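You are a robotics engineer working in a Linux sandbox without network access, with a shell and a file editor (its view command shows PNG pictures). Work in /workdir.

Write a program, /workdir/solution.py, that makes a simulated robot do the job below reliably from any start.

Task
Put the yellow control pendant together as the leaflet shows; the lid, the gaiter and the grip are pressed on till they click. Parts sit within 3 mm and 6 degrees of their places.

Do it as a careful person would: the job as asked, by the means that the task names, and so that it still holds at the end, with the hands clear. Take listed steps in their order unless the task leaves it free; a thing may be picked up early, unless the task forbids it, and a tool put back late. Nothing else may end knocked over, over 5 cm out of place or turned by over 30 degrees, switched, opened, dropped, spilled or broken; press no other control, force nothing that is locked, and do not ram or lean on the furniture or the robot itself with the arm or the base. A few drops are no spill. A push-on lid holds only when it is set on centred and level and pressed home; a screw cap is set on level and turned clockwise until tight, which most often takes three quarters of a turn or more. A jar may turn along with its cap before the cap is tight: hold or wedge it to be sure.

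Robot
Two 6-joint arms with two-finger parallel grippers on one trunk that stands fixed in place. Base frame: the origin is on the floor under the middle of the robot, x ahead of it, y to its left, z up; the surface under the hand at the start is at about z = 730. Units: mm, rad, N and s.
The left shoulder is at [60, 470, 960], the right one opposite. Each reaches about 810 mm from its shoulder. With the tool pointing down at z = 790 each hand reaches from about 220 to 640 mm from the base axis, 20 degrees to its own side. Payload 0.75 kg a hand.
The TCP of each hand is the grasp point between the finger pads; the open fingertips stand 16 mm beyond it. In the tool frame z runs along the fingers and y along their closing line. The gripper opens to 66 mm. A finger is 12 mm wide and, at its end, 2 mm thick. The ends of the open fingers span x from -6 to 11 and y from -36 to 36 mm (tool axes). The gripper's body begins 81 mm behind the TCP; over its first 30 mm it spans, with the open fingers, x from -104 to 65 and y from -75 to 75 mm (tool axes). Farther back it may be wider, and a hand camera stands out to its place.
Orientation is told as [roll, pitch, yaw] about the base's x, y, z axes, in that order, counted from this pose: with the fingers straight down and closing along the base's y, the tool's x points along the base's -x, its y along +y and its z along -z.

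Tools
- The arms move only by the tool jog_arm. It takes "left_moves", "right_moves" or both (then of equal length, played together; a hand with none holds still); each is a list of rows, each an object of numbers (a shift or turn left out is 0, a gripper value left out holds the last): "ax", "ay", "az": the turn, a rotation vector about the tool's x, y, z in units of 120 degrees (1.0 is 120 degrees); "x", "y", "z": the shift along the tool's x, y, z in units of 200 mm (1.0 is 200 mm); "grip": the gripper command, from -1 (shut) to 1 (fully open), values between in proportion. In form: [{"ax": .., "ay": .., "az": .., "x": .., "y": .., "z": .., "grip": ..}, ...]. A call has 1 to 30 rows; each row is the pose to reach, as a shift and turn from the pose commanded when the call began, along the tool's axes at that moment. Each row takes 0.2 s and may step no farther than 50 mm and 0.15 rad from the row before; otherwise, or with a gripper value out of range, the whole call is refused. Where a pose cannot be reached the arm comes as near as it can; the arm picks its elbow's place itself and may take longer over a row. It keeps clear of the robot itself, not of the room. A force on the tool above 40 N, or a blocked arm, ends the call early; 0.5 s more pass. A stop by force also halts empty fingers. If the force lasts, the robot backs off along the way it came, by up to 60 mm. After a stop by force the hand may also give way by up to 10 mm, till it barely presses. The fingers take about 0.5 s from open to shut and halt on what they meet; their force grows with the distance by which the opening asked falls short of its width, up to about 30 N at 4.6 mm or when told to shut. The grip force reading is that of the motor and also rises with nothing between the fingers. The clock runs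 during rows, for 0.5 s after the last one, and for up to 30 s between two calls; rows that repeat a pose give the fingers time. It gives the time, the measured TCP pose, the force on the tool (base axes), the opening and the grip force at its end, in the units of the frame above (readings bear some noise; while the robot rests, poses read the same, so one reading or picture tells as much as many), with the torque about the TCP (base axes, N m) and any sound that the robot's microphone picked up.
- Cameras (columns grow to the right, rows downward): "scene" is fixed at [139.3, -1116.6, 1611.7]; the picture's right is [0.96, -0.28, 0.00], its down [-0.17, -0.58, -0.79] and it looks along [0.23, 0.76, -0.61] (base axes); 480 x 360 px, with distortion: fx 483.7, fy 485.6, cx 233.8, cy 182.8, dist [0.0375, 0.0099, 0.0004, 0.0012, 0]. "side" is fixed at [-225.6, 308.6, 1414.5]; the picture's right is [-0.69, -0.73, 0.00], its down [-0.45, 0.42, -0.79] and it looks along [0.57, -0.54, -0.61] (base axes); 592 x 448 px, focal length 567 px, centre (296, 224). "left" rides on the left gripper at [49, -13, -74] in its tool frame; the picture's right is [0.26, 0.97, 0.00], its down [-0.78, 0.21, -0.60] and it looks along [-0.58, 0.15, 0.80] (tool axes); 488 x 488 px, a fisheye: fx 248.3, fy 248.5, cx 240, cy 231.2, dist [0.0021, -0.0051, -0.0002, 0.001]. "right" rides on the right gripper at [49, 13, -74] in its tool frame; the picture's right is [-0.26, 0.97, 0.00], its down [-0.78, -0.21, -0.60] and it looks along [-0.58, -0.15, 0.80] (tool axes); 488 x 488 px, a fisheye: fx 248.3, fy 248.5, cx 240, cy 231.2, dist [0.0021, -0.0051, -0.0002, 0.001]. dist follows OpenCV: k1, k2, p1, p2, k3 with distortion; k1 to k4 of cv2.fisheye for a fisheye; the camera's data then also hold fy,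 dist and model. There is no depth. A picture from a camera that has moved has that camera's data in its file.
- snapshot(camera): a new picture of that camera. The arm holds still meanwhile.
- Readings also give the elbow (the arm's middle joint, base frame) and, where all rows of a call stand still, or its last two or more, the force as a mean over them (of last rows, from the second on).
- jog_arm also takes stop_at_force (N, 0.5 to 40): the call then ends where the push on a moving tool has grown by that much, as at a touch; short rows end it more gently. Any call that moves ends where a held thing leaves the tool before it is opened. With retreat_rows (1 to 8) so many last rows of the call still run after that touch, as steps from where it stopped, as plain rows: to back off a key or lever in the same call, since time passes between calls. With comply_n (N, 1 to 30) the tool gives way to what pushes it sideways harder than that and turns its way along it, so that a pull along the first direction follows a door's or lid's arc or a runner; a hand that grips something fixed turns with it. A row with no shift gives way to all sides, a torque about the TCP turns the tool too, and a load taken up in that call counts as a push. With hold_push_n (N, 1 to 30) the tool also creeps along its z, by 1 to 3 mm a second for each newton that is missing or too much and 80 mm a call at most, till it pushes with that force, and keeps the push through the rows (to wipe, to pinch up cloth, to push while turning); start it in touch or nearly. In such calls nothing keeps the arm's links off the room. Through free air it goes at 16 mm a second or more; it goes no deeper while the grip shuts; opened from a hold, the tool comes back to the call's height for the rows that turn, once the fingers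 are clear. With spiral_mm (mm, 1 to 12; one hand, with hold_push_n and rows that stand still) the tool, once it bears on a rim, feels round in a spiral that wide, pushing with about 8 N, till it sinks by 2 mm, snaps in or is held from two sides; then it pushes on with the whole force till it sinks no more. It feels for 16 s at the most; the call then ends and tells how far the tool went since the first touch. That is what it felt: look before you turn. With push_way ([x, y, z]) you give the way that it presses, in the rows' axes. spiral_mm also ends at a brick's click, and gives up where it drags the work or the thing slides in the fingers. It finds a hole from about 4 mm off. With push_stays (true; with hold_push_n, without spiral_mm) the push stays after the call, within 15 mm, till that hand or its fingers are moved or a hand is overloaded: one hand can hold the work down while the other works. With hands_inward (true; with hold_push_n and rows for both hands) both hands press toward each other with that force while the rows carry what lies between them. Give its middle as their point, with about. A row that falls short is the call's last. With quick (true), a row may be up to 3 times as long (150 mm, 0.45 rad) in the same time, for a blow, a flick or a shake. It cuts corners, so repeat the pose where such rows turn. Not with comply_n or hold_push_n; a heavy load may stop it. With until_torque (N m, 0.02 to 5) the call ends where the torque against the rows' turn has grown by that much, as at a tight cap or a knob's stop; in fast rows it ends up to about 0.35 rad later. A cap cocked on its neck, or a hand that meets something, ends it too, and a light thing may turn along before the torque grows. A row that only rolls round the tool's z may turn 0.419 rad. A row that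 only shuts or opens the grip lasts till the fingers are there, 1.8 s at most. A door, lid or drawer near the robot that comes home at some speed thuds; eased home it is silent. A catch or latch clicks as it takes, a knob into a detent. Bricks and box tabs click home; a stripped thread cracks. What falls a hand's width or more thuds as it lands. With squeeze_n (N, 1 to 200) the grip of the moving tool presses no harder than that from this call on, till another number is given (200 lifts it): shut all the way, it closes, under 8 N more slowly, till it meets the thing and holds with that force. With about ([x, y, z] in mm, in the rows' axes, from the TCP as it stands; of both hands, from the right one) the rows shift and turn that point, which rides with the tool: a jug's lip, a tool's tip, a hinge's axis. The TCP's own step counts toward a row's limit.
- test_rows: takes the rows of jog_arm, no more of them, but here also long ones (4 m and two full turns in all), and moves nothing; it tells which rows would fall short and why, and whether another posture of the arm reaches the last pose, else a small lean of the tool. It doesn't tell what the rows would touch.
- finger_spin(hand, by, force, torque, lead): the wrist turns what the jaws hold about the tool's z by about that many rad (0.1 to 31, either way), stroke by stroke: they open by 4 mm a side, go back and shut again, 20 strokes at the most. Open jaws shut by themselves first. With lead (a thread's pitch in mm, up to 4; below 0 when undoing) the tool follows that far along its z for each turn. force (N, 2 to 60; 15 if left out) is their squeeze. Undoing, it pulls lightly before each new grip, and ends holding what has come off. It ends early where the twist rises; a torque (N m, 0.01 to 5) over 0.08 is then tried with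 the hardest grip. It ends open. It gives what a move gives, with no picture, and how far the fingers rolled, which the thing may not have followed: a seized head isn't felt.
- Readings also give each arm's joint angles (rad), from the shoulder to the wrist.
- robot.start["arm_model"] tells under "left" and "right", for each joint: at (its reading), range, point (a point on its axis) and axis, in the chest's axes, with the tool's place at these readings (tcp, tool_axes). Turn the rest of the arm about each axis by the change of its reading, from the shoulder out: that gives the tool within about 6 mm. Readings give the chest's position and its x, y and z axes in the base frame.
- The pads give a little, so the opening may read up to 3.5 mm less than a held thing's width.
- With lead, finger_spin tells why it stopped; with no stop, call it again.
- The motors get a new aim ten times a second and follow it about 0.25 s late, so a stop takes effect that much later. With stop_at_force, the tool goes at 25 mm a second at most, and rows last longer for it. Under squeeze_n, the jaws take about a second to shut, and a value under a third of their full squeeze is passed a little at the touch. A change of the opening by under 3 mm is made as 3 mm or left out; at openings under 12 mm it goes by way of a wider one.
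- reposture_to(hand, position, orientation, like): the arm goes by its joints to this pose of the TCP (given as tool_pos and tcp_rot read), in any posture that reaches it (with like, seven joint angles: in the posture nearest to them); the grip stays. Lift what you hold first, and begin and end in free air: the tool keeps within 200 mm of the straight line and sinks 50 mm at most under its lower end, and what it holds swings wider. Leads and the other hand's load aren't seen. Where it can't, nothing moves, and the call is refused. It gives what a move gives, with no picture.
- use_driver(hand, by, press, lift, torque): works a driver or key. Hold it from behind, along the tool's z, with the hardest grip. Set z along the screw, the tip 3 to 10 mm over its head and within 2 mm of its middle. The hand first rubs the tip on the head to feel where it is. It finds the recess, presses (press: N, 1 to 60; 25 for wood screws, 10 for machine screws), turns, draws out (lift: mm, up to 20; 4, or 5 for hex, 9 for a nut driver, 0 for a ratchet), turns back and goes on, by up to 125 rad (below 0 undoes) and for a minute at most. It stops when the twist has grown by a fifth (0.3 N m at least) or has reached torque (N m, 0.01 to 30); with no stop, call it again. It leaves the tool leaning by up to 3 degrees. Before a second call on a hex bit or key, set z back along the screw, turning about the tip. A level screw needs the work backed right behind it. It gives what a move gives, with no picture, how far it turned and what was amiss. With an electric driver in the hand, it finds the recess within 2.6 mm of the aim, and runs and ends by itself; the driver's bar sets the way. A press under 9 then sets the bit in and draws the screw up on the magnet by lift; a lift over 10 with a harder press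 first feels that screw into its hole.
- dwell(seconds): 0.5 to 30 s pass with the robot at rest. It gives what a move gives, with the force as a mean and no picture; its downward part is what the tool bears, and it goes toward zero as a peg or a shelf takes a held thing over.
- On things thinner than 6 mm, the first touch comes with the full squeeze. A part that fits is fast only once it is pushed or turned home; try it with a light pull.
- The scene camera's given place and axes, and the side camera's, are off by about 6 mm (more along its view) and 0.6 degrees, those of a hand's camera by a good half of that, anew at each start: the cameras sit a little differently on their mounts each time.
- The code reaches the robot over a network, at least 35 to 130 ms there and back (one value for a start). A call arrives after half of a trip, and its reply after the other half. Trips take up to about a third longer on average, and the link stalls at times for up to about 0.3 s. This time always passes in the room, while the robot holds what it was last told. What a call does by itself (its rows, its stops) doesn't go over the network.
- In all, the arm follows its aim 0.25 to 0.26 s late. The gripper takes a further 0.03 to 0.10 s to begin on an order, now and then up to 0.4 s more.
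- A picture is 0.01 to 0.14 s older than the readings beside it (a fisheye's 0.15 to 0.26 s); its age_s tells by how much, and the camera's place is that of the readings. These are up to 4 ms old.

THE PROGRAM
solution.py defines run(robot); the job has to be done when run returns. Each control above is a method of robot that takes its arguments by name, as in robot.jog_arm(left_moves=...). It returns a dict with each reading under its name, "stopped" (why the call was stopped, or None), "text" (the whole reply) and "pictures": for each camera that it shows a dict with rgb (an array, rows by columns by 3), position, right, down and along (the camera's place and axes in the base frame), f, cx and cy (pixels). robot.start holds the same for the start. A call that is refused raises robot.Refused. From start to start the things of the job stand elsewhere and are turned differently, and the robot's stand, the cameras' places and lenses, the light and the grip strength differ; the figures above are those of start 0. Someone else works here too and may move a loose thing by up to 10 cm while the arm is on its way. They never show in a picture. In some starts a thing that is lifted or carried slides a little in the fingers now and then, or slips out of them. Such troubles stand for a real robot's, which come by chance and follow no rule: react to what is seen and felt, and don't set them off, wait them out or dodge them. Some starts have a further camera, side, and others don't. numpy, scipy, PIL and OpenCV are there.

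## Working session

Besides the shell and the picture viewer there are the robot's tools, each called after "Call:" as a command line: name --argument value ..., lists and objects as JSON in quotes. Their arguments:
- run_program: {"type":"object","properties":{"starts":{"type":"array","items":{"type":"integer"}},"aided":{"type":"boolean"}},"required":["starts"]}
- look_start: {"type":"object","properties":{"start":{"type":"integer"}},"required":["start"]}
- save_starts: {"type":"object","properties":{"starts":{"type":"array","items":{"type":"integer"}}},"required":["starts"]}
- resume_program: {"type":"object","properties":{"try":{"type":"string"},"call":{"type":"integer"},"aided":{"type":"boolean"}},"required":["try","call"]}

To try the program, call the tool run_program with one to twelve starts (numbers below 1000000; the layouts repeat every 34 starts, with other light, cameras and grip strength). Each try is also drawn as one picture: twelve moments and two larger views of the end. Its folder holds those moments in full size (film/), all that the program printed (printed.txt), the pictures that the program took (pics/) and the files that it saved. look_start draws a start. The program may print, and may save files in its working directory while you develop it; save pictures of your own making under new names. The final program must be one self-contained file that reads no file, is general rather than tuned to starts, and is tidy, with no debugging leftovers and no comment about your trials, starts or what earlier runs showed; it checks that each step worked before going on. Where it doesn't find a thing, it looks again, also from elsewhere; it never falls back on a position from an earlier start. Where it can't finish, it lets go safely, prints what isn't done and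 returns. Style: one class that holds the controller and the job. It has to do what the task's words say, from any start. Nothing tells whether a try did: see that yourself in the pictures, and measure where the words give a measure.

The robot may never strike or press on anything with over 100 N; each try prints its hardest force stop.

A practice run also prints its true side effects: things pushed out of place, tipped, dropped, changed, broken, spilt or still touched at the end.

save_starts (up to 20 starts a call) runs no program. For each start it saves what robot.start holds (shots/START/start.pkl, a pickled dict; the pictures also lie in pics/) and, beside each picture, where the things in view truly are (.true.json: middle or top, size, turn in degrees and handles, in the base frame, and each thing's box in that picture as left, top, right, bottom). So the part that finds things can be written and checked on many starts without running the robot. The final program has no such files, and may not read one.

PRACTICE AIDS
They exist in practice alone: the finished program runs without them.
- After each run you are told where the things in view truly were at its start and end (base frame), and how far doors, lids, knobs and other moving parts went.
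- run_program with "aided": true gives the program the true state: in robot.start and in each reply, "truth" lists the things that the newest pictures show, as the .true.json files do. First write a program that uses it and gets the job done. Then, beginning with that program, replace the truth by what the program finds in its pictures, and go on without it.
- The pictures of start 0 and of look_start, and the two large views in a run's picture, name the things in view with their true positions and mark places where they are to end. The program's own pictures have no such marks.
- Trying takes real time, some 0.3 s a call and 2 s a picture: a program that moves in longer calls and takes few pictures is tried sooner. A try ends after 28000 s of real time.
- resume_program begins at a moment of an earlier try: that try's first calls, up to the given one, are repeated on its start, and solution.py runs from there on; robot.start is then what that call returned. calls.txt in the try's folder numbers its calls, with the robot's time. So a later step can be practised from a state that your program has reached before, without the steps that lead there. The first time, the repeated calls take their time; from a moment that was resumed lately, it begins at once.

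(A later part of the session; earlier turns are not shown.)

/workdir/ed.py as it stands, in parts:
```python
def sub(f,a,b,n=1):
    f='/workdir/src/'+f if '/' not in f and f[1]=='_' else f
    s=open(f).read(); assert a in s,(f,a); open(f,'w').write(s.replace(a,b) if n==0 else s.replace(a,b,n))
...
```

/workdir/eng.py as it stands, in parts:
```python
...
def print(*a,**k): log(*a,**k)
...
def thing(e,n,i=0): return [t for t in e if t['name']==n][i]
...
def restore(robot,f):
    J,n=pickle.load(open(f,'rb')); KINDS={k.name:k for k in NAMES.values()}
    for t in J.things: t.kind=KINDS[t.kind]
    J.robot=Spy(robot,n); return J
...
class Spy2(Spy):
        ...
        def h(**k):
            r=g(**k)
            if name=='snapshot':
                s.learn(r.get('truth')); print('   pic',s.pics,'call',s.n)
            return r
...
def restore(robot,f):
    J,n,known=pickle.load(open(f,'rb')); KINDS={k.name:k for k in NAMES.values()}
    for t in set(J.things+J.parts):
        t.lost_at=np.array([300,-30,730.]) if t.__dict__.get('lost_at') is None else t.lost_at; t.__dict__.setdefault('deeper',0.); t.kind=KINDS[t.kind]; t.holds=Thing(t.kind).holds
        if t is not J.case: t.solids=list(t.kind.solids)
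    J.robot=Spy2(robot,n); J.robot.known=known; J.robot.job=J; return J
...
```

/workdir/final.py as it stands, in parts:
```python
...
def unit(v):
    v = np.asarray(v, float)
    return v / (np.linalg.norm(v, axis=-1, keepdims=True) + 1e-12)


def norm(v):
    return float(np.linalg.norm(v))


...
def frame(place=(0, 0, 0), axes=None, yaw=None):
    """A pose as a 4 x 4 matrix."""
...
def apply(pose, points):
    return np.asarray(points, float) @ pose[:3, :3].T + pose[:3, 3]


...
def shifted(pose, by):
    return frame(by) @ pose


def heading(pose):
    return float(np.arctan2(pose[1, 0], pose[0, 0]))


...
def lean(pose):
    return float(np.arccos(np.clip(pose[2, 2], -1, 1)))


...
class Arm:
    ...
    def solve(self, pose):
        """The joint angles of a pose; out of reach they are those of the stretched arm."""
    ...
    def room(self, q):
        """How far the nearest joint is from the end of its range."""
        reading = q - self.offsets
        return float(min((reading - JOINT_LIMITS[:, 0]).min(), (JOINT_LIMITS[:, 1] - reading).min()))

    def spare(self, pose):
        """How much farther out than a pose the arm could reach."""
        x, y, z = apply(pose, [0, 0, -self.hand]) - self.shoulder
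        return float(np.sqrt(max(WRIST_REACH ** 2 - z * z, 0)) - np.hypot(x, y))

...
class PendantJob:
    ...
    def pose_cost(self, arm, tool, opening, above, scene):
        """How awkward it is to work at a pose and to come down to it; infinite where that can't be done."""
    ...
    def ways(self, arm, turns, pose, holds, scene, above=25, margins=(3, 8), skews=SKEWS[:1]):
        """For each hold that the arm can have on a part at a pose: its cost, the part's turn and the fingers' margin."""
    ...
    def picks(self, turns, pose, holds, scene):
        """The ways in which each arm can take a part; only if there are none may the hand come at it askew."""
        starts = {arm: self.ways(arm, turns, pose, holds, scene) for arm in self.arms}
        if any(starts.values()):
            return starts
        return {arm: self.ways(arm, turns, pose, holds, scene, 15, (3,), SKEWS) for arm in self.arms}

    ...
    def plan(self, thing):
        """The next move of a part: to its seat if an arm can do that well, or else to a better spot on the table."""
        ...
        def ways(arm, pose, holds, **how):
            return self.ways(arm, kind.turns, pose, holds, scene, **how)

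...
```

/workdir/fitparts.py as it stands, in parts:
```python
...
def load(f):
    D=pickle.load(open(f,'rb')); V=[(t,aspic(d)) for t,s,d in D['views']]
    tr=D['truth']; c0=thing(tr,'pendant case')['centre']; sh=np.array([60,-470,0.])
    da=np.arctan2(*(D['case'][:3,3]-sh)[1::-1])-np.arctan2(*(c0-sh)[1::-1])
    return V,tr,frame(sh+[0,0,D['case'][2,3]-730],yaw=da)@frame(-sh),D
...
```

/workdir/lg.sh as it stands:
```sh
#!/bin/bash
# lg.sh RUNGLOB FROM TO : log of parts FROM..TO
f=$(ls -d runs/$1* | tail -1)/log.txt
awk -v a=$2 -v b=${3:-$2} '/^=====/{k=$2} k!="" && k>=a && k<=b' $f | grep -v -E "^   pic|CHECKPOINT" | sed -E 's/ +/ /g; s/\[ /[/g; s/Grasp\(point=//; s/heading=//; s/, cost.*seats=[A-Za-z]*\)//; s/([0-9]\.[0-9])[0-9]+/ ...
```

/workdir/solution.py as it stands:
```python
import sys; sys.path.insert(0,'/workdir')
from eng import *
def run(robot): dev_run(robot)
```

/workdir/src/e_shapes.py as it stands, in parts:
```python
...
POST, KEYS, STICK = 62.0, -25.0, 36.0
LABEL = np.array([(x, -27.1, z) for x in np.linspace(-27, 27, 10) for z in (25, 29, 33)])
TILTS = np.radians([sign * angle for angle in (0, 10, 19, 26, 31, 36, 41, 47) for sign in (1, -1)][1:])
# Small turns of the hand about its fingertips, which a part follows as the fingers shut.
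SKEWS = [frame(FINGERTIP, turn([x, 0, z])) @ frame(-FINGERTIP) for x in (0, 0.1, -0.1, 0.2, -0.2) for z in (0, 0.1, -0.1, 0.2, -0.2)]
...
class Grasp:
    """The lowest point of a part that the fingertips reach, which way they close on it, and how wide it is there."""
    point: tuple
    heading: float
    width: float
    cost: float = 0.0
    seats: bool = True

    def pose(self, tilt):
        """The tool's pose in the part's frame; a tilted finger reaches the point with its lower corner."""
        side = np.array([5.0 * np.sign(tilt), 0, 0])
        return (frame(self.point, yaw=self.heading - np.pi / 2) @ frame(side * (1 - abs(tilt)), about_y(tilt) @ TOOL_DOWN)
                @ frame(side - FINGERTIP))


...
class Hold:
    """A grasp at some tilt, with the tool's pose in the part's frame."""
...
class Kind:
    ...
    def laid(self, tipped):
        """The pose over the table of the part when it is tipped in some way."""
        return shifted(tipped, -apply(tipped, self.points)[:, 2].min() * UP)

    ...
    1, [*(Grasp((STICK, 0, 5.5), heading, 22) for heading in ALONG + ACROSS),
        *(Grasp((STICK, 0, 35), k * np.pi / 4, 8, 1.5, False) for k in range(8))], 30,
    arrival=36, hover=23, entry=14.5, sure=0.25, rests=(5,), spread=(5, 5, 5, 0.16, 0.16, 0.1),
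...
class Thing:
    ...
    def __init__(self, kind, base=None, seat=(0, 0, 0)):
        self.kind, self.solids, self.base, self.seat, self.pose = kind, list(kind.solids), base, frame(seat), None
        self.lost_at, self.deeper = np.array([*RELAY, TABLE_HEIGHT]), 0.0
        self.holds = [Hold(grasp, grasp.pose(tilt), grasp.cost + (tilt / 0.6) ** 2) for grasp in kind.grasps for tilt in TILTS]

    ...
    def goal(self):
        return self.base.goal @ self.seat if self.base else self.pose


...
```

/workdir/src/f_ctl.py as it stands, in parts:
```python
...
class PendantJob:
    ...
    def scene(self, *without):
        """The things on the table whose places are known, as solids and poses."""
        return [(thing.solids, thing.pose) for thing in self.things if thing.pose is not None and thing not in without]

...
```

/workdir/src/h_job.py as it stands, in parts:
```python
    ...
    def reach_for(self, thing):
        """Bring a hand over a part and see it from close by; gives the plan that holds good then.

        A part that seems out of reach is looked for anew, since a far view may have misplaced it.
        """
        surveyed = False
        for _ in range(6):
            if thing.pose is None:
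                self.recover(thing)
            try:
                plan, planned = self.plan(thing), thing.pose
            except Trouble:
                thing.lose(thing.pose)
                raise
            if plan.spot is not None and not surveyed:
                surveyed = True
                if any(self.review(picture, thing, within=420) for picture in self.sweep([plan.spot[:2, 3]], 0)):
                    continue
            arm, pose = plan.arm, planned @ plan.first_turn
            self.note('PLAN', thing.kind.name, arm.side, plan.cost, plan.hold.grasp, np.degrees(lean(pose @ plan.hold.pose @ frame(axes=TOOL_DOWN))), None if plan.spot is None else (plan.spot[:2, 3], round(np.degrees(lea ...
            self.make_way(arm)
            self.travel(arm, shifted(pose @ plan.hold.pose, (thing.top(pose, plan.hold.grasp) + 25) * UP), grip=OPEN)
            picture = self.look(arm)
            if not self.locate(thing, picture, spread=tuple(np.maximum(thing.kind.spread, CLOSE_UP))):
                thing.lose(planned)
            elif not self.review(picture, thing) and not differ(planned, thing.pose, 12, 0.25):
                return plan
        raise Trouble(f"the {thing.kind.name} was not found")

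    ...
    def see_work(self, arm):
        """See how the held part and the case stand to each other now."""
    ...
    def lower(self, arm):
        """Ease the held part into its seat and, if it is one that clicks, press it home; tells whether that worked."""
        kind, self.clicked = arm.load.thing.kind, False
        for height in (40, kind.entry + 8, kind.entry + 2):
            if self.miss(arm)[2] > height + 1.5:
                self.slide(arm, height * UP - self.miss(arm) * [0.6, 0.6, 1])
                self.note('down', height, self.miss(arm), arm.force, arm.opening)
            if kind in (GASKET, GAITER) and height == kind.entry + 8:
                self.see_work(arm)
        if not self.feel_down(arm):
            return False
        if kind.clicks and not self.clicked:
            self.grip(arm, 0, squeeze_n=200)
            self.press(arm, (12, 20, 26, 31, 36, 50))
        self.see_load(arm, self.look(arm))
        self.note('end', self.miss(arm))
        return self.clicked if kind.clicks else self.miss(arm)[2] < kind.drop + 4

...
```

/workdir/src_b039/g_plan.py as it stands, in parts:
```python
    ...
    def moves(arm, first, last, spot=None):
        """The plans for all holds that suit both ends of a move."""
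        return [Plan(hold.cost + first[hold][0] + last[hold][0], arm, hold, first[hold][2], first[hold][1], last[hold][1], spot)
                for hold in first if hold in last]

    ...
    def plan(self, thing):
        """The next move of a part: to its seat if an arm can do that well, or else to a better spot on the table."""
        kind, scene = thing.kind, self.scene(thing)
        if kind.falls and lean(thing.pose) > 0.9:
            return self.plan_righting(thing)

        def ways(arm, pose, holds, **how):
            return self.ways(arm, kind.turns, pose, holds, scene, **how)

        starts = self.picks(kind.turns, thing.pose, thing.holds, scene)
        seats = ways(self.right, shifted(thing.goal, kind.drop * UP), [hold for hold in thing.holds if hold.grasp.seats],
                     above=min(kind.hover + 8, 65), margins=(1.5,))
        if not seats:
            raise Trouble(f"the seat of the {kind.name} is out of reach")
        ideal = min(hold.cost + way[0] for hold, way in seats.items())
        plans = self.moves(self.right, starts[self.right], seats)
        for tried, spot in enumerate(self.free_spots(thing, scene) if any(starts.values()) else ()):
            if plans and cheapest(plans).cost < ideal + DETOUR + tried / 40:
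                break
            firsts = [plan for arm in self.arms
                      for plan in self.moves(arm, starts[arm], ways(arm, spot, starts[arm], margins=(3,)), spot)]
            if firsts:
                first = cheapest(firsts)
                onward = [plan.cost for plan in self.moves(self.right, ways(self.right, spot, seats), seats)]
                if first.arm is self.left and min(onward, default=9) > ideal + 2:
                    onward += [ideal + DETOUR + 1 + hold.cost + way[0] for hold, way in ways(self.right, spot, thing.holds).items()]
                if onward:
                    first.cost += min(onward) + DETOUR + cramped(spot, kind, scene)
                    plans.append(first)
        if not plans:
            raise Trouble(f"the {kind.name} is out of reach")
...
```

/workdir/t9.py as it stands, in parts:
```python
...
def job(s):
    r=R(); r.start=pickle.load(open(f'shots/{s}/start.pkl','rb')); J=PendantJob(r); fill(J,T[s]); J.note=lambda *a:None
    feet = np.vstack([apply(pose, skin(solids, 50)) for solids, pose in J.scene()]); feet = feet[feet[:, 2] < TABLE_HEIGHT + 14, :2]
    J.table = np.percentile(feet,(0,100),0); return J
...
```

Call:
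run_program --starts '[183,158,159,160,161,154]' --aided true

```text
start 183: the program ran to its end; ended at 1073 s after 624 calls; force stops 0; side effects: none; picture: runs/040_start183/film.png
truly, at the start (base frame, mm): pendant case middle [520.0, -110.0, 754.0], turned -90.0 degrees; slot grommet middle [578.0, -262.0, 739.0], turned -165.0 degrees; damper ring middle [599.0, -24.0, 736.0], turned 25.0 degrees; slot grommet middle [333.0, -163.0, 739.0], turned -18.0 degrees; damper ring middle [399.0, -289.0, 736.0], turned 44.0 degrees; joystick board middle [452.0, 125.0, 779.0], turned -92.0 degrees; rubber keypad middle [592.0, -310.0, 744.0], turned -4.0 degrees; lid gasket middle [561.0, 142.0, 744.0], turned -90.0 degrees; clamp collar middle [395.0, -203.0, 734.0], turned -10.0 degrees; pendant lid middle [327.0, -9.0, 738.0], turned -92.0 degrees; stick gaiter middle [408.0, -423.0, 747.0], turned 1.0 degrees; stick grip middle [397.0, -20.0, 743.0], turned 17.0 degrees; wooden board rest middle [523.0, 142.0, 736.0], turned -90.0 degrees; pendant leaflet middle [735.0, -22.0, 863.0], turned -88.0 degrees
truly, at the end (base frame, mm): pendant case middle [519.0, -110.0, 754.0], turned -90.0 degrees; slot grommet middle [520.0, -200.0, 765.0], turned -90.0 degrees; damper ring middle [520.0, -172.0, 752.0], turned -171.0 degrees; slot grommet middle [519.0, -20.0, 765.0], turned 91.0 degrees; damper ring middle [519.0, -48.0, 752.0], turned -17.0 degrees; joystick board middle [519.0, -110.0, 795.0], turned -90.0 degrees; rubber keypad middle [519.0, -84.0, 774.0], turned 90.0 degrees; lid gasket middle [519.0, -110.0, 776.0], turned -90.0 degrees; clamp collar middle [520.0, -145.0, 791.0], turned -49.0 degrees; pendant lid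 middle [519.0, -110.0, 779.0], turned -90.0 degrees; stick gaiter middle [520.0, -145.0, 800.0], turned -121.0 degrees; stick grip middle [519.0, -145.0, 832.0], turned -58.0 degrees; wooden board rest middle [522.0, 143.0, 736.0], turned -90.0 degrees
[501.5] the joystick board slipped out of the fingers
The pendant is put together. cpu 148

start 158: the program ran to its end; ended at 1086 s after 638 calls; force stops 0; side effects: none; picture: runs/040_start158/film.png
truly, at the start (base frame, mm): pendant case middle [417.0, -125.0, 754.0], turned 89.0 degrees; slot grommet middle [463.0, -296.0, 739.0], turned 90.0 degrees; damper ring middle [512.0, -53.0, 736.0], turned 57.0 degrees; slot grommet middle [535.0, -239.0, 739.0], turned -163.0 degrees; damper ring middle [321.0, -414.0, 736.0], turned 44.0 degrees; joystick board middle [368.0, 46.0, 767.0], turned 174.0 degrees; rubber keypad middle [308.0, -47.0, 744.0], turned 48.0 degrees; lid gasket middle [478.0, 125.0, 744.0], turned -90.0 degrees; clamp collar middle [338.0, -349.0, 734.0], turned 45.0 degrees; pendant lid middle [239.0, 111.0, 738.0], turned -99.0 degrees; stick gaiter middle [449.0, -371.0, 747.0], turned 21.0 degrees; stick grip middle [302.0, -245.0, 743.0], turned -92.0 degrees; wooden board rest middle [440.0, 125.0, 736.0], turned -90.0 degrees; pendant leaflet middle [704.0, -120.0, 863.0], turned -104.0 degrees
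truly, at the end (base frame, mm): pendant case middle [417.0, -125.0, 754.0], turned 89.0 degrees; slot grommet middle [415.0, -215.0, 765.0], turned 88.0 degrees; damper ring middle [416.0, -187.0, 752.0], turned -169.0 degrees; slot grommet middle [419.0, -35.0, 765.0], turned -91.0 degrees; damper ring middle [419.0, -63.0, 752.0], turned 145.0 degrees; joystick board middle [418.0, -124.0, 795.0], turned 89.0 degrees; rubber keypad middle [417.0, -149.0, 774.0], turned 88.0 degrees; lid gasket middle [417.0, -125.0, 776.0], turned -91.0 degrees; clamp collar middle [419.0, -89.0, 791.0], turned 70.0 degrees; pendant lid middle [417.0, -125.0, 779.0], turned 89.0 degrees; stick gaiter middle [418.0, -90.0, 800.0], turned -70.0 degrees; stick grip middle [418.0, -89.0, 832.0], turned 3.0 degrees; wooden board rest middle [440.0, 125.0, 736.0], turned -90.0 degrees; pendant leaflet middle [704.0, -120.0, 863.0], turned -104.0 degrees
[414.7] the joystick board has slid too far in the fingers
The pendant is put together. cpu 101

start 159: the program ran to its end; ended at 964 s after 573 calls; force stops 0; side effects: none; picture: runs/040_start159/film.png
truly, at the start (base frame, mm): pendant case middle [402.0, -99.0, 754.0], turned -94.0 degrees; slot grommet middle [566.0, -208.0, 739.0], turned 140.0 degrees; damper ring middle [310.0, -248.0, 736.0], turned -128.0 degrees; slot grommet middle [532.0, -277.0, 739.0], turned 52.0 degrees; damper ring middle [306.0, -418.0, 736.0], turned 41.0 degrees; joystick board middle [453.0, 225.0, 776.0], turned 76.0 degrees; rubber keypad middle [302.0, -366.0, 744.0], turned 18.0 degrees; lid gasket middle [505.0, 142.0, 744.0], turned -95.0 degrees; clamp collar middle [376.0, -278.0, 734.0], turned -61.0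 degrees; pendant lid middle [266.0, 26.0, 738.0], turned 86.0 degrees; stick gaiter middle [430.0, -427.0, 747.0], turned -115.0 degrees; stick grip middle [546.0, -26.0, 743.0], turned 12.0 degrees; wooden board rest middle [467.0, 145.0, 736.0], turned -95.0 degrees; pendant leaflet middle [706.0, -163.0, 863.0], turned -93.0 degrees
truly, at the end (base frame, mm): pendant case middle [402.0, -99.0, 754.0], turned -94.0 degrees; slot grommet middle [395.0, -188.0, 765.0], turned 86.0 degrees; slot grommet middle [408.0, -9.0, 765.0], turned 86.0 degrees; damper ring middle [406.0, -36.0, 752.0], turned 171.0 degrees; joystick board middle [402.0, -98.0, 795.0], turned -94.0 degrees; rubber keypad middle [403.0, -74.0, 774.0], turned -94.0 degrees; lid gasket middle [402.0, -99.0, 776.0], turned -94.0 degrees; clamp collar middle [399.0, -133.0, 791.0], turned -57.0 degrees; pendant lid middle [402.0, -99.0, 779.0], turned -94.0 degrees; stick gaiter middle [400.0, -134.0, 800.0], turned -50.0 degrees; stick grip middle [400.0, -133.0, 832.0], turned 143.0 degrees; wooden board rest middle [466.0, 147.0, 736.0], turned -95.0 degrees; pendant leaflet middle [706.0, -163.0, 863.0], turned -93.0 degrees
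The pendant is put together. cpu 82

start 160: the program ran to its end; ended at 549 s after 274 calls; force stops 0; side effects: none; picture: runs/040_start160/film.png
truly, at the start (base frame, mm): pendant case middle [517.0, -126.0, 754.0], turned -89.0 degrees; slot grommet middle [429.0, -427.0, 739.0], turned -29.0 degrees; damper ring middle [529.0, -290.0, 736.0], turned -16.0 degrees; slot grommet middle [359.0, -19.0, 739.0], turned -163.0 degrees; damper ring middle [586.0, -358.0, 736.0], turned 166.0 degrees; joystick board middle [623.0, 36.0, 771.0], turned -102.0 degrees; rubber keypad middle [412.0, 1.0, 744.0], turned -90.0 degrees; lid gasket middle [567.0, 107.0, 744.0], turned -98.0 degrees; clamp collar middle [401.0, -148.0, 734.0], turned -124.0 degrees; pendant lid middle [365.0, 141.0, 738.0], turned -104.0 degrees; stick gaiter middle [355.0, -289.0, 747.0], turned -49.0 degrees; stick grip middle [610.0, -177.0, 743.0], turned -156.0 degrees; wooden board rest middle [530.0, 112.0, 736.0], turned -98.0 degrees
truly, at the end (base frame, mm): pendant case middle [516.0, -127.0, 754.0], turned -89.0 degrees; slot grommet middle [514.0, -37.0, 765.0], turned -89.0 degrees; damper ring middle [514.0, -65.0, 752.0], turned -90.0 degrees; slot grommet middle [518.0, -217.0, 765.0], turned -88.0 degrees; damper ring middle [518.0, -189.0, 752.0], turned -88.0 degrees; joystick board middle [623.0, 36.0, 771.0], turned -102.0 degrees; rubber keypad middle [412.0, 1.0, 744.0], turned -90.0 degrees; lid gasket middle [567.0, 107.0, 744.0], turned -98.0 degrees; clamp collar middle [401.0, -148.0, 734.0], turned -124.0 degrees; pendant lid middle [365.0, 141.0, 738.0], turned -104.0 degrees; stick gaiter middle [355.0, -289.0, 747.0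], turned -49.0 degrees; stick grip middle [610.0, -177.0, 743.0], turned -156.0 degrees; wooden board rest middle [530.0, 112.0, 736.0], turned -98.0 degrees
[431.5] the joystick board is out of reach
[460.8] the joystick board is out of reach
[498.6] the joystick board is out of reach
[535.8] the joystick board is out of reach
Stopped: the joystick board is out of reach. Not fitted: joystick board, keypad, gasket, lid, gaiter cpu 72

start 161: the program ran to its end; ended at 1041 s after 585 calls; force stops 0; side effects: none; picture: runs/040_start161/film.png
truly, at the start (base frame, mm): pendant case middle [470.0, -110.0, 754.0], turned -90.0 degrees; slot grommet middle [294.0, -99.0, 739.0], turned 52.0 degrees; damper ring middle [565.0, -272.0, 736.0], turned -155.0 degrees; slot grommet middle [380.0, -8.0, 739.0], turned -97.0 degrees; damper ring middle [379.0, -246.0, 736.0], turned 38.0 degrees; joystick board middle [553.0, -51.0, 767.0], turned -91.0 degrees; rubber keypad middle [354.0, -142.0, 744.0], turned -77.0 degrees; lid gasket middle [528.0, 143.0, 744.0], turned -118.0 degrees; clamp collar middle [374.0, -364.0, 734.0], turned -40.0 degrees; pendant lid middle [314.0, 62.0, 738.0], turned 95.0 degrees; stick gaiter middle [475.0, -311.0, 747.0], turned 11.0 degrees; stick grip middle [307.0, -272.0, 743.0], turned 64.0 degrees; wooden board rest middle [494.0, 161.0, 736.0], turned -118.0 degrees; pendant leaflet middle [716.0, -181.0, 863.0], turned -91.0 degrees
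truly, at the end (base frame, mm): pendant case middle [470.0, -110.0, 754.0], turned -90.0 degrees; slot grommet middle [470.0, -20.0, 765.0], turned -90.0 degrees; damper ring middle [470.0, -48.0, 752.0], turned -97.0 degrees; slot grommet middle [470.0, -200.0, 765.0], turned -90.0 degrees; damper ring middle [470.0, -172.0, 752.0], turned 111.0 degrees; joystick board middle [470.0, -110.0, 795.0], turned -90.0 degrees; rubber keypad middle [470.0, -84.0, 774.0], turned 90.0 degrees; lid gasket middle [470.0, -110.0, 776.0], turned 90.0 degrees; clamp collar middle [470.0, -145.0, 791.0], turned 109.0 degrees; pendant lid middle [470.0, -110.0, 779.0], turned -90.0 degrees; stick gaiter middle [470.0, -145.0, 800.0], turned 81.0 degrees; stick grip middle [469.0, -145.0, 832.0], turned -154.0 degrees; wooden board rest middle [495.0, 161.0, 736.0], turned -119.0 degrees; pendant leaflet middle [716.0, -181.0, 863.0], turned -91.0 degrees
[844.1] the collar does not sit well in the fingers
The pendant is put together. cpu 112

start 154: the program ran to its end; ended at 1117 s after 653 calls; force stops 0; side effects: none; picture: runs/040_start154/film.png
truly, at the start (base frame, mm): pendant case middle [496.0, -108.0, 754.0], turned -89.0 degrees; slot grommet middle [358.0, -294.0, 739.0], turned 144.0 degrees; damper ring middle [553.0, -350.0, 736.0], turned 38.0 degrees; slot grommet middle [515.0, -350.0, 739.0], turned -9.0 degrees; damper ring middle [543.0, -398.0, 736.0], turned -91.0 degrees; joystick board middle [520.0, 148.0, 779.0], turned -77.0 degrees; rubber keypad middle [433.0, -292.0, 744.0], turned -36.0 degrees; lid gasket middle [601.0, 166.0, 744.0], turned -77.0 degrees; clamp collar middle [373.0, -186.0, 734.0], turned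 31.0 degrees; pendant lid middle [368.0, 119.0, 738.0], turned -90.0 degrees; stick gaiter middle [604.0, -291.0, 747.0], turned 31.0 degrees; stick grip middle [587.0, -184.0, 743.0], turned 4.0 degrees; pendant leaflet middle [787.0, -164.0, 863.0], turned -95.0 degrees; wooden board rest middle [564.0, 158.0, 736.0], turned -77.0 degrees
truly, at the end (base frame, mm): pendant case middle [495.0, -108.0, 754.0], turned -88.0 degrees; slot grommet middle [491.0, -19.0, 765.0], turned -88.0 degrees; damper ring middle [497.0, -170.0, 752.0], turned 114.0 degrees; slot grommet middle [498.0, -199.0, 765.0], turned 92.0 degrees; damper ring middle [492.0, -46.0, 752.0], turned -166.0 degrees; joystick board middle [495.0, -108.0, 795.0], turned -88.0 degrees; rubber keypad middle [494.0, -83.0, 774.0], turned 92.0 degrees; lid gasket middle [495.0, -108.0, 776.0], turned -88.0 degrees; clamp collar middle [496.0, -144.0, 791.0], turned -111.0 degrees; pendant lid middle [495.0, -108.0, 779.0], turned -88.0 degrees; stick gaiter middle [496.0, -143.0, 800.0], turned 117.0 degrees; stick grip middle [497.0, -143.0, 832.0], turned -96.0 degrees; wooden board rest middle [563.0, 158.0, 736.0], turned -77.0 degrees
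The pendant is put together. cpu 84
```

```bash
cd /workdir; grep -E "calib" runs/040_start160/log.txt | tail -1 | cut -c1-160; grep -E "find|examine|suspect" runs/040_start160/log.txt | cut -c1-120; python t9.py 24; python - <<'E'
import pickle
T=pickle.load(open('/workdir/truth_all.pkl','rb'))
for s in range(34):
    for t in T[s]:
        if t['name']=='joystick board' and (t['centre'][0]>540): print(s,t['centre'],t['yaw'],t['tilt'])
E
```

```text
[61.4] calib [ 1.33  0.1  -0.07 -2.69 -2.62  4.83] [ 0.29  0.49 -0.87  0.34  0.32 -0.24] [ 523.24 -125.18  729.94] 91.5 1.23
[14.0] find leaflet 0.422 err [-34.  29.  -0.] yaw 1 tilt 0/0
[14.0] find case 0.48 err [-10.  -1. -15.] yaw -177 tilt 2/0
[81.9] find leaflet 0.603 err [26. 24. -0.] yaw -6 tilt 0/0
[81.9] find lid 0.739 err [ 7.  1. -0.] yaw 1 tilt 0/0
[81.9] find board rest 0.835 err [8. 3. 0.] yaw 1 tilt 0/0
[81.9] find joystick board 0.323 err [9. 4. 2.] yaw 0 tilt 20/20
[81.9] find gasket 0.67 err [6. 3. 3.] yaw 1 tilt 0/0
[81.9] find gaiter 0.776 err [11. -2. -0.] yaw 4 tilt 0/0
[81.9] find grip 0.885 err [8. 3. 0.] yaw -0 tilt 0/0
[81.9] find collar 0.378 err [9. 0. 1.] yaw -4 tilt 0/0
[81.9] find keypad 0.451 err [ 5.  0. -0.] yaw 1 tilt 0/0
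[81.9] find slot grommet 0.846 err [14.  1. -0.] yaw -1 tilt 0/0
[81.9] find slot grommet 0.819 err [ 7.  2. -0.] yaw 6 tilt 0/0
[81.9] find damper ring 0.464 err [ 8.  1. -0.] yaw 1 tilt 0/0
[81.9] find damper ring 0.424 err [10.  1. -0.] yaw -1 tilt 0/0
[438.9] suspect joystick board 0.717 0.685 err [ 4.  4. -1.] yaw 2 tilt 21/20
[460.8] examine joystick board 0.667 err [ 4.  4. -2.] yaw 1 tilt 20/20
[476.5] suspect joystick board 0.723 0.68 err [ 4.  4. -1.] yaw 1 tilt 21/20
[498.6] examine joystick board 0.672 err [ 3.  3. -1.] yaw 1 tilt 20/20
[514.2] suspect joystick board 0.694 0.731 err [ 5.  4. -1.] yaw 1 tilt 21/20
[535.8] examine joystick board 0.674 err [ 4.  3. -2.] yaw 1 tilt 20/20
24 20s oard lw8,36:4.7/47>(364,-45,-75) r-0.3/0 | sket lw54,70:2.8/19>(388,-21,59) rw54,0:0.7/10 | lid r1.7/26
0 [613.0, 96.0, 771.0] -99.0 21
10 [555.0, 231.0, 776.0] 69.0 7
24 [623.0, 36.0, 771.0] -102.0 20
25 [553.0, -51.0, 767.0] -91.0 0
31 [593.0, 215.0, 767.0] -92.0 0
```

```bash
cd /workdir; cat > t37.py <<'E'
# reach margin: how far outward (both shoulders moved back) each part can still be picked / seated
from t9 import *
for s in (map(int,sys.argv[1:]) if sys.argv[1:] else range(34)):
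    J=job(s); out=[]; S=[a.shoulder.copy() for a in J.arms]
    def back(d,P):
        for a,s0 in zip(J.arms,S): a.shoulder=s0-d*unit((P-s0)*[1,1,0])
    for p in J.parts:
        sc=J.scene(p); k=p.kind
        if min(norm((p.pose[:3,3]-s0)[:2]) for s0 in S)>560:
            m=None
            for d in (25,15,10,5,0):
                back(d,p.pose[:3,3])
                if any(J.picks(k.turns,p.pose,p.holds,sc).values()): m=d; break
            if m!=25: out.append('%s pick %s'%(k.name[-6:],m))
        if norm((p.goal[:3,3]-S[0])[:2])>560:
            m=None
            for d in (25,15,10,5,0):
                back(d,p.goal[:3,3])
                if J.ways(J.right,k.turns,shifted(p.goal,k.drop*UP),[h for h in p.holds if h.grasp.seats],sc,above=min(k.hover+8,65),margins=(1.5,)): m=d; break
            if m!=25: out.append('%s seat %s'%(k.name[-6:],m))
        p.pose=p.goal
    if out: print(s,' | '.join(out),flush=True)
E
(python t37.py $(seq 0 16) > o0.txt &  python t37.py $(seq 17 33) > o1.txt; wait); cat o0.txt o1.txt
```

```text
2 rommet pick 15
13 r ring pick 10
24  board pick 15
```

```bash
cd /workdir; cat > t38.py <<'E'
from eng import *
class R:
    start={}; Refused=Exception
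J=restore(R(),'runs/040_start160/ck_4.pkl'); p=J.parts[4]; P=p.pose; print(P[:3,3],np.degrees(lean(P)),apply(P,[36,0,35]),J.table)
sc=J.scene(p); k=p.kind
for d in (0,4,8,12):
    p.pose=shifted(P,-d*unit([553,-456,0])*1)
    st=J.picks(k.turns,p.pose,p.holds,sc)
    print(d,[(a.side,h.grasp.point,round(np.degrees(h.grasp.heading)),round(np.degrees(np.arccos(-h.pose[2,2]))),round(w[0],1),round(np.degrees(np.arccos(-(p.pose@w[1]@h.pose)[2,2])))) for a in st for h,w in st[a].items()])
    try: pl=J.plan(p); print(pl.cost,pl.spot[:2,3])
    except Trouble as e: print(e)
E
python t38.py
```

```text
[618.69  42.59 737.94] 20.94444579764105 [623.61   5.28 771.17] [[ 323.9  -440.34]
 [ 908.75  238.56]]
0 []
the joystick board is out of reach
4 []
the joystick board is out of reach
8 []
the joystick board is out of reach
12 []
the joystick board is out of reach
```

```bash
cd /workdir; cat > t39.py <<'E'
from eng import *
class R:
    start={}; Refused=Exception
J=restore(R(),'runs/040_start160/ck_4.pkl'); p=J.parts[4]; P=p.pose
sc=J.scene(p); k=p.kind
for z in (35,45,55):
  for arm in J.arms:
    res=[]
    for hd in np.arange(16)*np.pi/8:
        g=Grasp((STICK,0,z),hd,8)
        for t in np.radians([10,19,26,31,36,41,47,53,59,65]):
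          for sg in (1,-1):
            tool=P@g.pose(sg*t); c=J.pose_cost(arm,tool,14,15,sc)
            if c<np.inf: res.append((round(c,1),round(np.degrees(hd)),round(sg*np.degrees(t)),round(np.degrees(np.arccos(-tool[2,2]))),round(arm.spare(tool)),round(arm.room(arm.solve(tool)),2)))
    print(z,arm.side,len(res),[tuple(map(float,r)) for r in sorted(res)[:4]])
E
python t39.py
```

```text
35 right 0 []
35 left 1 [(0.8, 158.0, -65.0, 46.0, 18.0, 0.06)]
45 right 1 [(1.1, 225.0, -65.0, 51.0, 19.0, 0.06)]
45 left 1 [(0.8, 158.0, -65.0, 46.0, 15.0, 0.07)]
55 right 1 [(0.9, 225.0, -65.0, 51.0, 18.0, 0.07)]
55 left 1 [(1.0, 158.0, -65.0, 46.0, 13.0, 0.06)]
```

```bash
cd /workdir; cat > t40.py <<'E'
from eng import *
import eng,time
class R:
    start={}; Refused=Exception
J=restore(R(),'runs/040_start160/ck_4.pkl'); p=J.parts[4]; P=p.pose
sc=J.scene(p); k=p.kind
T2=np.radians([s*a for a in (55,62,69) for s in (1,-1)])
p.holds+=[Hold(g,g.pose(t),g.cost+(t/.6)**2) for g in k.grasps if g.width==8 for t in T2]
for d in (-15,-10,-5,0,5):
    p.pose=shifted(P,-d*unit([553,-456,0])*1)
    st=J.picks(k.turns,p.pose,p.holds,sc)
    print(d,[(a.side,round(np.degrees(h.grasp.heading)),round(np.degrees(np.arccos(-h.pose[2,2]))),round(w[0],1),round(np.degrees(np.arccos(-(p.pose@w[1]@h.pose)[2,2]))),(np.degrees(gap(frame(),w[1])[3:])).round()) for a in st for h,w in st[a].items()])
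E
python t40.py
```

```text
-15 [('right', 225, 62, np.float64(1.3), 48, array([0., 0., 0.]))]
-10 [('right', 225, 62, np.float64(1.3), 48, array([0., 0., 0.]))]
-5 [('right', 225, 62, np.float64(1.3), 48, array([0., 0., 0.]))]
0 [('right', 225, 62, np.float64(1.3), 48, array([0., 0., 0.]))]
5 [('right', 45, 62, np.float64(1.6), 46, array([ -5.,   5., -10.])), ('right', 225, 62, np.float64(1.4), 48, array([ 7., -7.,  5.])), ('left', 0, 62, 0.7, 44, array([  0., -15.,  -5.])), ('left', 0, 69, np.float64(0.3), 49, array([  0.,  -4., -11.])), ('left', 135, 62, 0.6, 47, array([11., 11.,  5.])), ('left', 135, 69, 0.4, 52, array([-5., -5., 15.])), ('left', 180, 62, 0.8, 44, array([  0., -15.,  -5.])), ('left', 180, 69, 0.4, 50, array([-0., -9., -9.])), ('left', 315, 62, 0.5, 47, array([11., 11.,  5.])), ('left', 315, 69, np.float64(0.5), 52, array([-5., -5., 15.]))]
```

```bash
cd /workdir; python - <<'E'
from ed import *
sub('e_shapes.py','''TILTS = np.radians([sign * angle for angle in (0, 10, 19, 26, 31, 36, 41, 47) for sign in (1, -1)][1:])
''','''TILTS = tuple(np.radians([sign * angle for angle in (0, 10, 19, 26, 31, 36, 41, 47) for sign in (1, -1)][1:]))
# Further tilts, for a part that leans away from the hand.
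STEEP = tuple(np.radians([sign * angle for angle in (55, 62, 69) for sign in (1, -1)]))
''')
sub('e_shapes.py','''    seats: bool = True

    def pose''','''    seats: bool = True
    tilts: tuple = TILTS

    def pose''')
sub('e_shapes.py','''Grasp((STICK, 0, 35), k * np.pi / 4, 8, 1.5, False) for k in range(8))''','''Grasp((STICK, 0, 35), k * np.pi / 4, 8, 1.5, False, TILTS + STEEP) for k in range(8))''')
sub('e_shapes.py','''for grasp in kind.grasps for tilt in TILTS]''','''for grasp in kind.grasps for tilt in grasp.tilts]''')
sub('g_plan.py','''        plans = self.moves(self.right, starts[self.right], seats)
''','''        plans, rests = self.moves(self.right, starts[self.right], seats), [kind.turns]
        if lean(thing.pose) > 0.15:
            rests.append([kind.laid(frame(yaw=-heading(thing.pose)) @ frame(axes=thing.pose[:3, :3]))])
''')
sub('g_plan.py','''            firsts = [plan for arm in self.arms
                      for plan in self.moves(arm, starts[arm], ways(arm, spot, starts[arm], margins=(3,)), spot)]
            if firsts:
''','''            firsts = [plan for arm, turns in product(self.arms, rests)
                      for plan in self.moves(arm, starts[arm], self.ways(arm, turns, spot, starts[arm], scene, margins=(3,)), spot)]
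            for plan in firsts:
                plan.cost += 2 * (lean(plan.last_turn) > 0.15)
            if firsts:
''')
sub('g_plan.py','''        """The next move of a part: to its seat if an arm can do that well, or else to a better spot on the table."""''','''        """The next move of a part: to its seat if an arm can do that well, or else to a better spot on the table.

        A part that leans may have to be set down leaning, to tip onto its foot there.
        """''')
sub('h_job.py','''plan.hold.grasp, np.degrees''','''plan.hold.grasp.point, plan.hold.grasp.width, np.degrees''')
E
cat > t38.py <<'E'
from eng import *
import time
class R:
    start={}; Refused=Exception
J=restore(R(),'runs/040_start160/ck_4.pkl'); p=J.parts[4]; P=p.pose
for d in (-12,-8,-4,0,4,8):
    p.pose=shifted(P,[-d,0,0]); t=time.time()
    try: pl=J.plan(p); print(d,pl.arm.side,round(pl.cost,1),pl.spot[:2,3],round(np.degrees(heading(pl.spot))),'lean',round(np.degrees(lean(pl.last_turn))),'tilt',round(np.degrees(np.arccos(-pl.hold.pose[2,2]))),'skew',np.degrees(gap(frame(),pl.first_turn)[3:]).round(),'%.0fs'%(time.time()-t))
    except Trouble as e: print(d,e)
E
python t38.py
```

```text
-12 left 9.6 [359.9  -32.34] -105 lean 21 tilt 69 skew [  0. -15.  -7.] 2s
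-8 left 8.9 [395.9  -56.34] -45 lean 21 tilt 62 skew [11. 11.  5.] 2s
-4 right 8.8 [ 395.9  -224.34] -45 lean 21 tilt 62 skew [0. 0. 0.] 9s
0 right 8.6 [ 395.9  -224.34] -45 lean 21 tilt 62 skew [0. 0. 0.] 8s
4 left 8.3 [395.9  -56.34] -45 lean 21 tilt 62 skew [11. 11.  5.] 10s
8 left 8.1 [395.9  -56.34] -45 lean 21 tilt 62 skew [11. 11.  5.] 10s
```

```bash
cd /workdir; cat rs.sh; ./rs.sh 040_start160 4 5
```

```text
#!/bin/bash
# rs.sh RUN N [STOP] : dev solution that resumes at checkpoint N of RUN
printf "import sys; sys.path.insert(0,'/workdir')\nfrom eng import *\ndef run(robot): dev_run(robot,'/workdir/runs/$1/ck_$2.pkl',${3:-99})\n" > /workdir/solution.py
grep "CHECKPOINT $2 " /workdir/runs/$1/log.txt
CHECKPOINT 4 call 243
```

Call:
resume_program --try "040_start160" --call 243 --aided true

```text
start 160: the program ran to its end; ended at 576 s after 72 calls; force stops 0; side effects: none; picture: runs/041_start160/film.png
truly, at the start (base frame, mm): pendant case middle [517.0, -126.0, 754.0], turned -89.0 degrees; slot grommet middle [429.0, -427.0, 739.0], turned -29.0 degrees; damper ring middle [529.0, -290.0, 736.0], turned -16.0 degrees; slot grommet middle [359.0, -19.0, 739.0], turned -163.0 degrees; damper ring middle [586.0, -358.0, 736.0], turned 166.0 degrees; joystick board middle [623.0, 36.0, 771.0], turned -102.0 degrees; rubber keypad middle [412.0, 1.0, 744.0], turned -90.0 degrees; lid gasket middle [567.0, 107.0, 744.0], turned -98.0 degrees; clamp collar middle [401.0, -148.0, 734.0], turned -124.0 degrees; pendant lid middle [365.0, 141.0, 738.0], turned -104.0 degrees; stick gaiter middle [355.0, -289.0, 747.0], turned -49.0 degrees; stick grip middle [610.0, -177.0, 743.0], turned -156.0 degrees; wooden board rest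 middle [530.0, 112.0, 736.0], turned -98.0 degrees
truly, at the end (base frame, mm): pendant case middle [516.0, -127.0, 754.0], turned -89.0 degrees; slot grommet middle [514.0, -37.0, 765.0], turned -89.0 degrees; damper ring middle [514.0, -65.0, 752.0], turned -90.0 degrees; slot grommet middle [518.0, -217.0, 765.0], turned -88.0 degrees; damper ring middle [518.0, -189.0, 752.0], turned -89.0 degrees; joystick board middle [515.0, -127.0, 795.0], turned -89.0 degrees; rubber keypad middle [412.0, 1.0, 744.0], turned -90.0 degrees; lid gasket middle [567.0, 107.0, 744.0], turned -98.0 degrees; clamp collar middle [401.0, -148.0, 734.0], turned -124.0 degrees; pendant lid middle [365.0, 141.0, 738.0], turned -104.0 degrees; stick gaiter middle [355.0, -289.0, 747.0], turned -49.0 degrees; stick grip middle [610.0, -177.0, 743.0], turned -156.0 degrees; wooden board rest middle [529.0, 112.0, 736.0], turned -98.0 degrees
Stopped: dev stop. Not fitted: keypad, gasket, lid, gaiter, collar, grip cpu 28
```

```bash
cd /workdir; ./lg.sh 041 4 | grep -v -E "step|travel|locate case" | head -40; echo ------; ./lg.sh 040_start158 4 | grep -v -E "step|travel|locate case" | head -24; echo -----; ./lg.sh 040_start161 9 | grep -v -E "step|travel|locate case" | head -14
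```

```text
===== 4 joystick board cpu 1
[443.8] PLAN joystick board right 8.5 (36.0, 0, 35) 8 47.9 (array([395.9 , -224.3]), 21)
[448.0] locate joystick board 0.3 0.6 [4.3 -4. -4.4 20.2 -4.6 6.5 ]
 WIDTH 249 right 40.5 -> 25.5 0.1 t 451.6
[467.2] at grasp [0.0 0.7 -0.1 ] [-3. -2. -0.4]
[468.6] closed 6.5 31.5 [0.6 1.0 -0.3] [-4.3 -3.4 1.2]
[470.0] load 0.8 True [-0.5 0.2 -0.2 -12.1 0.8 -1.4] 6.5
[477.2] load 0.8 True [-0.1 -0.1 -0.2 -8.1 -0.2 2.2] 6.5
[484.3] aside [0.1 0.4 1.4] [-2.2 -0.4 3.8]
 MOVED joystick board [397.0, -214.0, 795.0] -45.0 21 -> [398.0, -225.0, 767.0] -38.0 0
[492.1] suspect joystick board 0.8 0.7 err [8. 0. 1.] yaw 1 tilt 0/0
[510.4] examine joystick board 0.7 err [7. 1. 2.] yaw 2 tilt 0/0
[510.4] PLAN joystick board right -0.3 (36.0, 0, 5.5) 22 0.1 None
[522.3] locate joystick board 0.7 0.7 [-0.0 -0.2 -0.4 15.8 -11.8 -6.2 ]
[531.6] at grasp [-0.5 0.4 0.3] [-0.7 -0.3 0.7]
[533.0] closed 21.1 32.0 [-0.5 0.3 -0.3] [-0.2 -1.3 3.7]
[534.4] load 0.8 True [0.0 -0.2 0.7 16.1 -1.5 -4.3] 21.1
[538.0] load 0.8 True [0.2 -0.1 0.2 -6.0 2.3 -0.3] 21.1
[552.7] load 0.7 True [0.1 -0.0 -0.0 -7.7 1.9 0.8] 21.1
[552.7] lined up [0.1 0.1 21.9] [7.6 -2.0 0.0]
[554.1] down 16.5 [0.0 0.1 16.1] [0.1 -1.5 0.1] 21.1
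[567.1] load 0.7 True [0.0 0.0 -0.0 -6.0 0.0 1.5 ] 21.1
[567.1] end [-0.5 0.1 0.9]
[571.6] SEAT joystick board 1 0.7 0.7 [-0.3 -0.3 -0.8 8.5 3.9 -0.3] 0.9 TRUE [-0. -1. -0.5] yaw 0 tilt 0 at [515.0, -127.0, 795.0]
Stopped: dev stop. Not fitted: keypad, gasket, lid, gaiter, collar, grip
------
===== 4 joystick board cpu 37
[357.7] PLAN joystick board right -0.1 (36.0, 0, 5.5), 0.0, width=22 9.3 None
[363.4] locate joystick board 0.8 0.8 [-3.8 -0.1 -7.1 -10.5 16.4 6.5]
[373.1] at grasp [0.8 0.8 1.1] [-1.4 -2.9 0.1]
[374.1] at grasp [0.7 0.8 -0.3] [-1.2 -3.4 1.3]
[375.5] closed 20.8 33.2 [0.8 1.1 -0.7] [-0.9 -2.5 2.2]
[376.9] load 0.8 True [0.4 0.5 1.3 -13.0 5.6 -3.9] 20.8
[381.4] load 0.7 True [0.4 -0.2 -6.2 -16.7 -15.6 6.7] 20.8
[388.9] load 0.7 True [-0.0 -0.1 -0.2 1.6 0.3 -0.6] 20.8
 WIDTH 236 right 20.8 -> 6.4 33.3 t 394.6
[399.4] lined up [-0.4 -0.0 24.0] [-1.3 -0.8 2. ]
[400.4] down 22.5 [-0.3 -0.3 21.4] [0.5 0.2 0.5] 6.4
[401.4] down 16.5 [0.4 -0.0 16.7] [0. -0.1 0.1] 6.4
 MOVED damper ring [418.0, -63.0, 752.0] 144.0 0 -> [419.0, -63.0, 752.0] 144.0 4
[409.4] load 0.6 True [0.3 2.2 -3.8 104.5 -10.8 7.0] 6.4
[409.4] glance 0.7 [-0.1 0.0 0.2 2.8 0.2 -0.1]
 MOVED damper ring [419.0, -63.0, 752.0] 144.0 4 -> [419.0, -63.0, 752.0] 144.0 0
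[414.7] load 0.6 True [-0.5 -1.0 -0.8 -2.1 4.3 5.7] 6.4
[414.7] TROUBLE the joystick board has slid too far in the fingers TRUE [0. -2. 20.5] yaw 0 tilt 1 at [419.0, -125.0, 816.0]
[424.4] load 0.7 True [-0.1 -0.2 -0.3 1.3 4. -1.8] 6.4
 WIDTH 260 right 6.4 -> 6.8 33.1 t 431.6
[431.6] aside [0.6 1.2 1.1] [-1.4 -3. 6.1]
 MOVED joystick board [243.0, -85.0, 791.0] -91.0 2 -> [244.0, -84.0, 767.0] -89.0 0
[441.4] suspect joystick board 0.8 0.8 err [9. -1. 0.] yaw -0 tilt 0/0
-----
===== 9 collar cpu 91
[825.5] PLAN collar right -0.3 (0, 0, 2), 0, width=50.5 0.0 None
[831.1] locate collar 0.5 0.5 [-2.2 0.1 -0.3 -0.2 0.1 0.0]
[839.7] at grasp [0.1 0.1 1.0] [-2.8 -1. 4. ]
[842.7] closed 50.2 15.5 [0.8 0.0 0.6] [-1.2 -1.0 1.8 ]
[844.1] load 0.2 False None 50.2
[844.1] TROUBLE the collar does not sit well in the fingers TRUE [216. -96. -25.8] yaw 5 tilt 1 at [374.0, -362.0, 764.0]
[849.9] load 0.7 True [0.3 -1.4 0.8 -41.3 0.3 -0.8] 50.2
[854.7] aside [1.2 2.4 0.6] [-1.5 -2.9 3.2]
 WIDTH 487 right 57.5 -> 57.1 0.1 t 857.5
 MOVED clamp collar [302.0, -32.0, 758.0] -136.0 1 -> [303.0, -26.0, 734.0] -136.0 0
[863.0] suspect collar 0.9 0.9 err [1. 0. 1.] yaw -7 tilt 0/0
[877.8] examine collar 0.9 err [-0. 0. 1.] yaw -5 tilt 0/0
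[877.8] PLAN collar right 0.0 (0, 0, 2), 0, width=50.5 9.9 None
```

```bash
cd /workdir; python - <<'E'
from ed import *
sub('h_job.py','''            if kind in (GASKET, GAITER) and height == kind.entry + 8:
                self.see_work(arm)''','''            if kind in (GASKET, GAITER) and height == kind.entry + 8 or abs(arm.opening - arm.load.seen_at) > 0.4 * arm.load.width:
                self.see_work(arm)''')
E
grep -h "] load" runs/04[01]*/log.txt runs/039*/log.txt | awk '$4=="False"' | awk '{print $NF}' | sort -n | uniq -c | awk '{printf "%s:%s ",$2,$1}'; echo; grep -n "seen_at" src/*.py | cut -c1-170
```

```text
13.3:2 13.4:8 13.6:1 13.7:2 14.3:45 14.4:13 14.5:11 14.6:11 14.7:12 15.0:3 15.2:1 15.4:3 15.5:1 15.6:1 24.4:1 49.0:3 49.4:1 49.6:1 49.7:2 49.9:1 50.0:2 50.2:2 
src/e_shapes.py:245:    seen_at: float = 0.0
src/f_ctl.py:381:        load, firm = arm.load, abs(arm.opening - arm.load.seen_at) < 0.8
src/f_ctl.py:393:            load.pose, load.seen_at = found, arm.opening
src/h_job.py:220:            if kind in (GASKET, GAITER) and height == kind.entry + 8 or abs(arm.opening - arm.load.seen_at) > 0.4 * arm.load.width:
```

```bash
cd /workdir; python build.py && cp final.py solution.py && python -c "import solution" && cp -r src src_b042
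```

```text
unused arg outer_edges eye
1917 lines; >130: 15 >140: []
```

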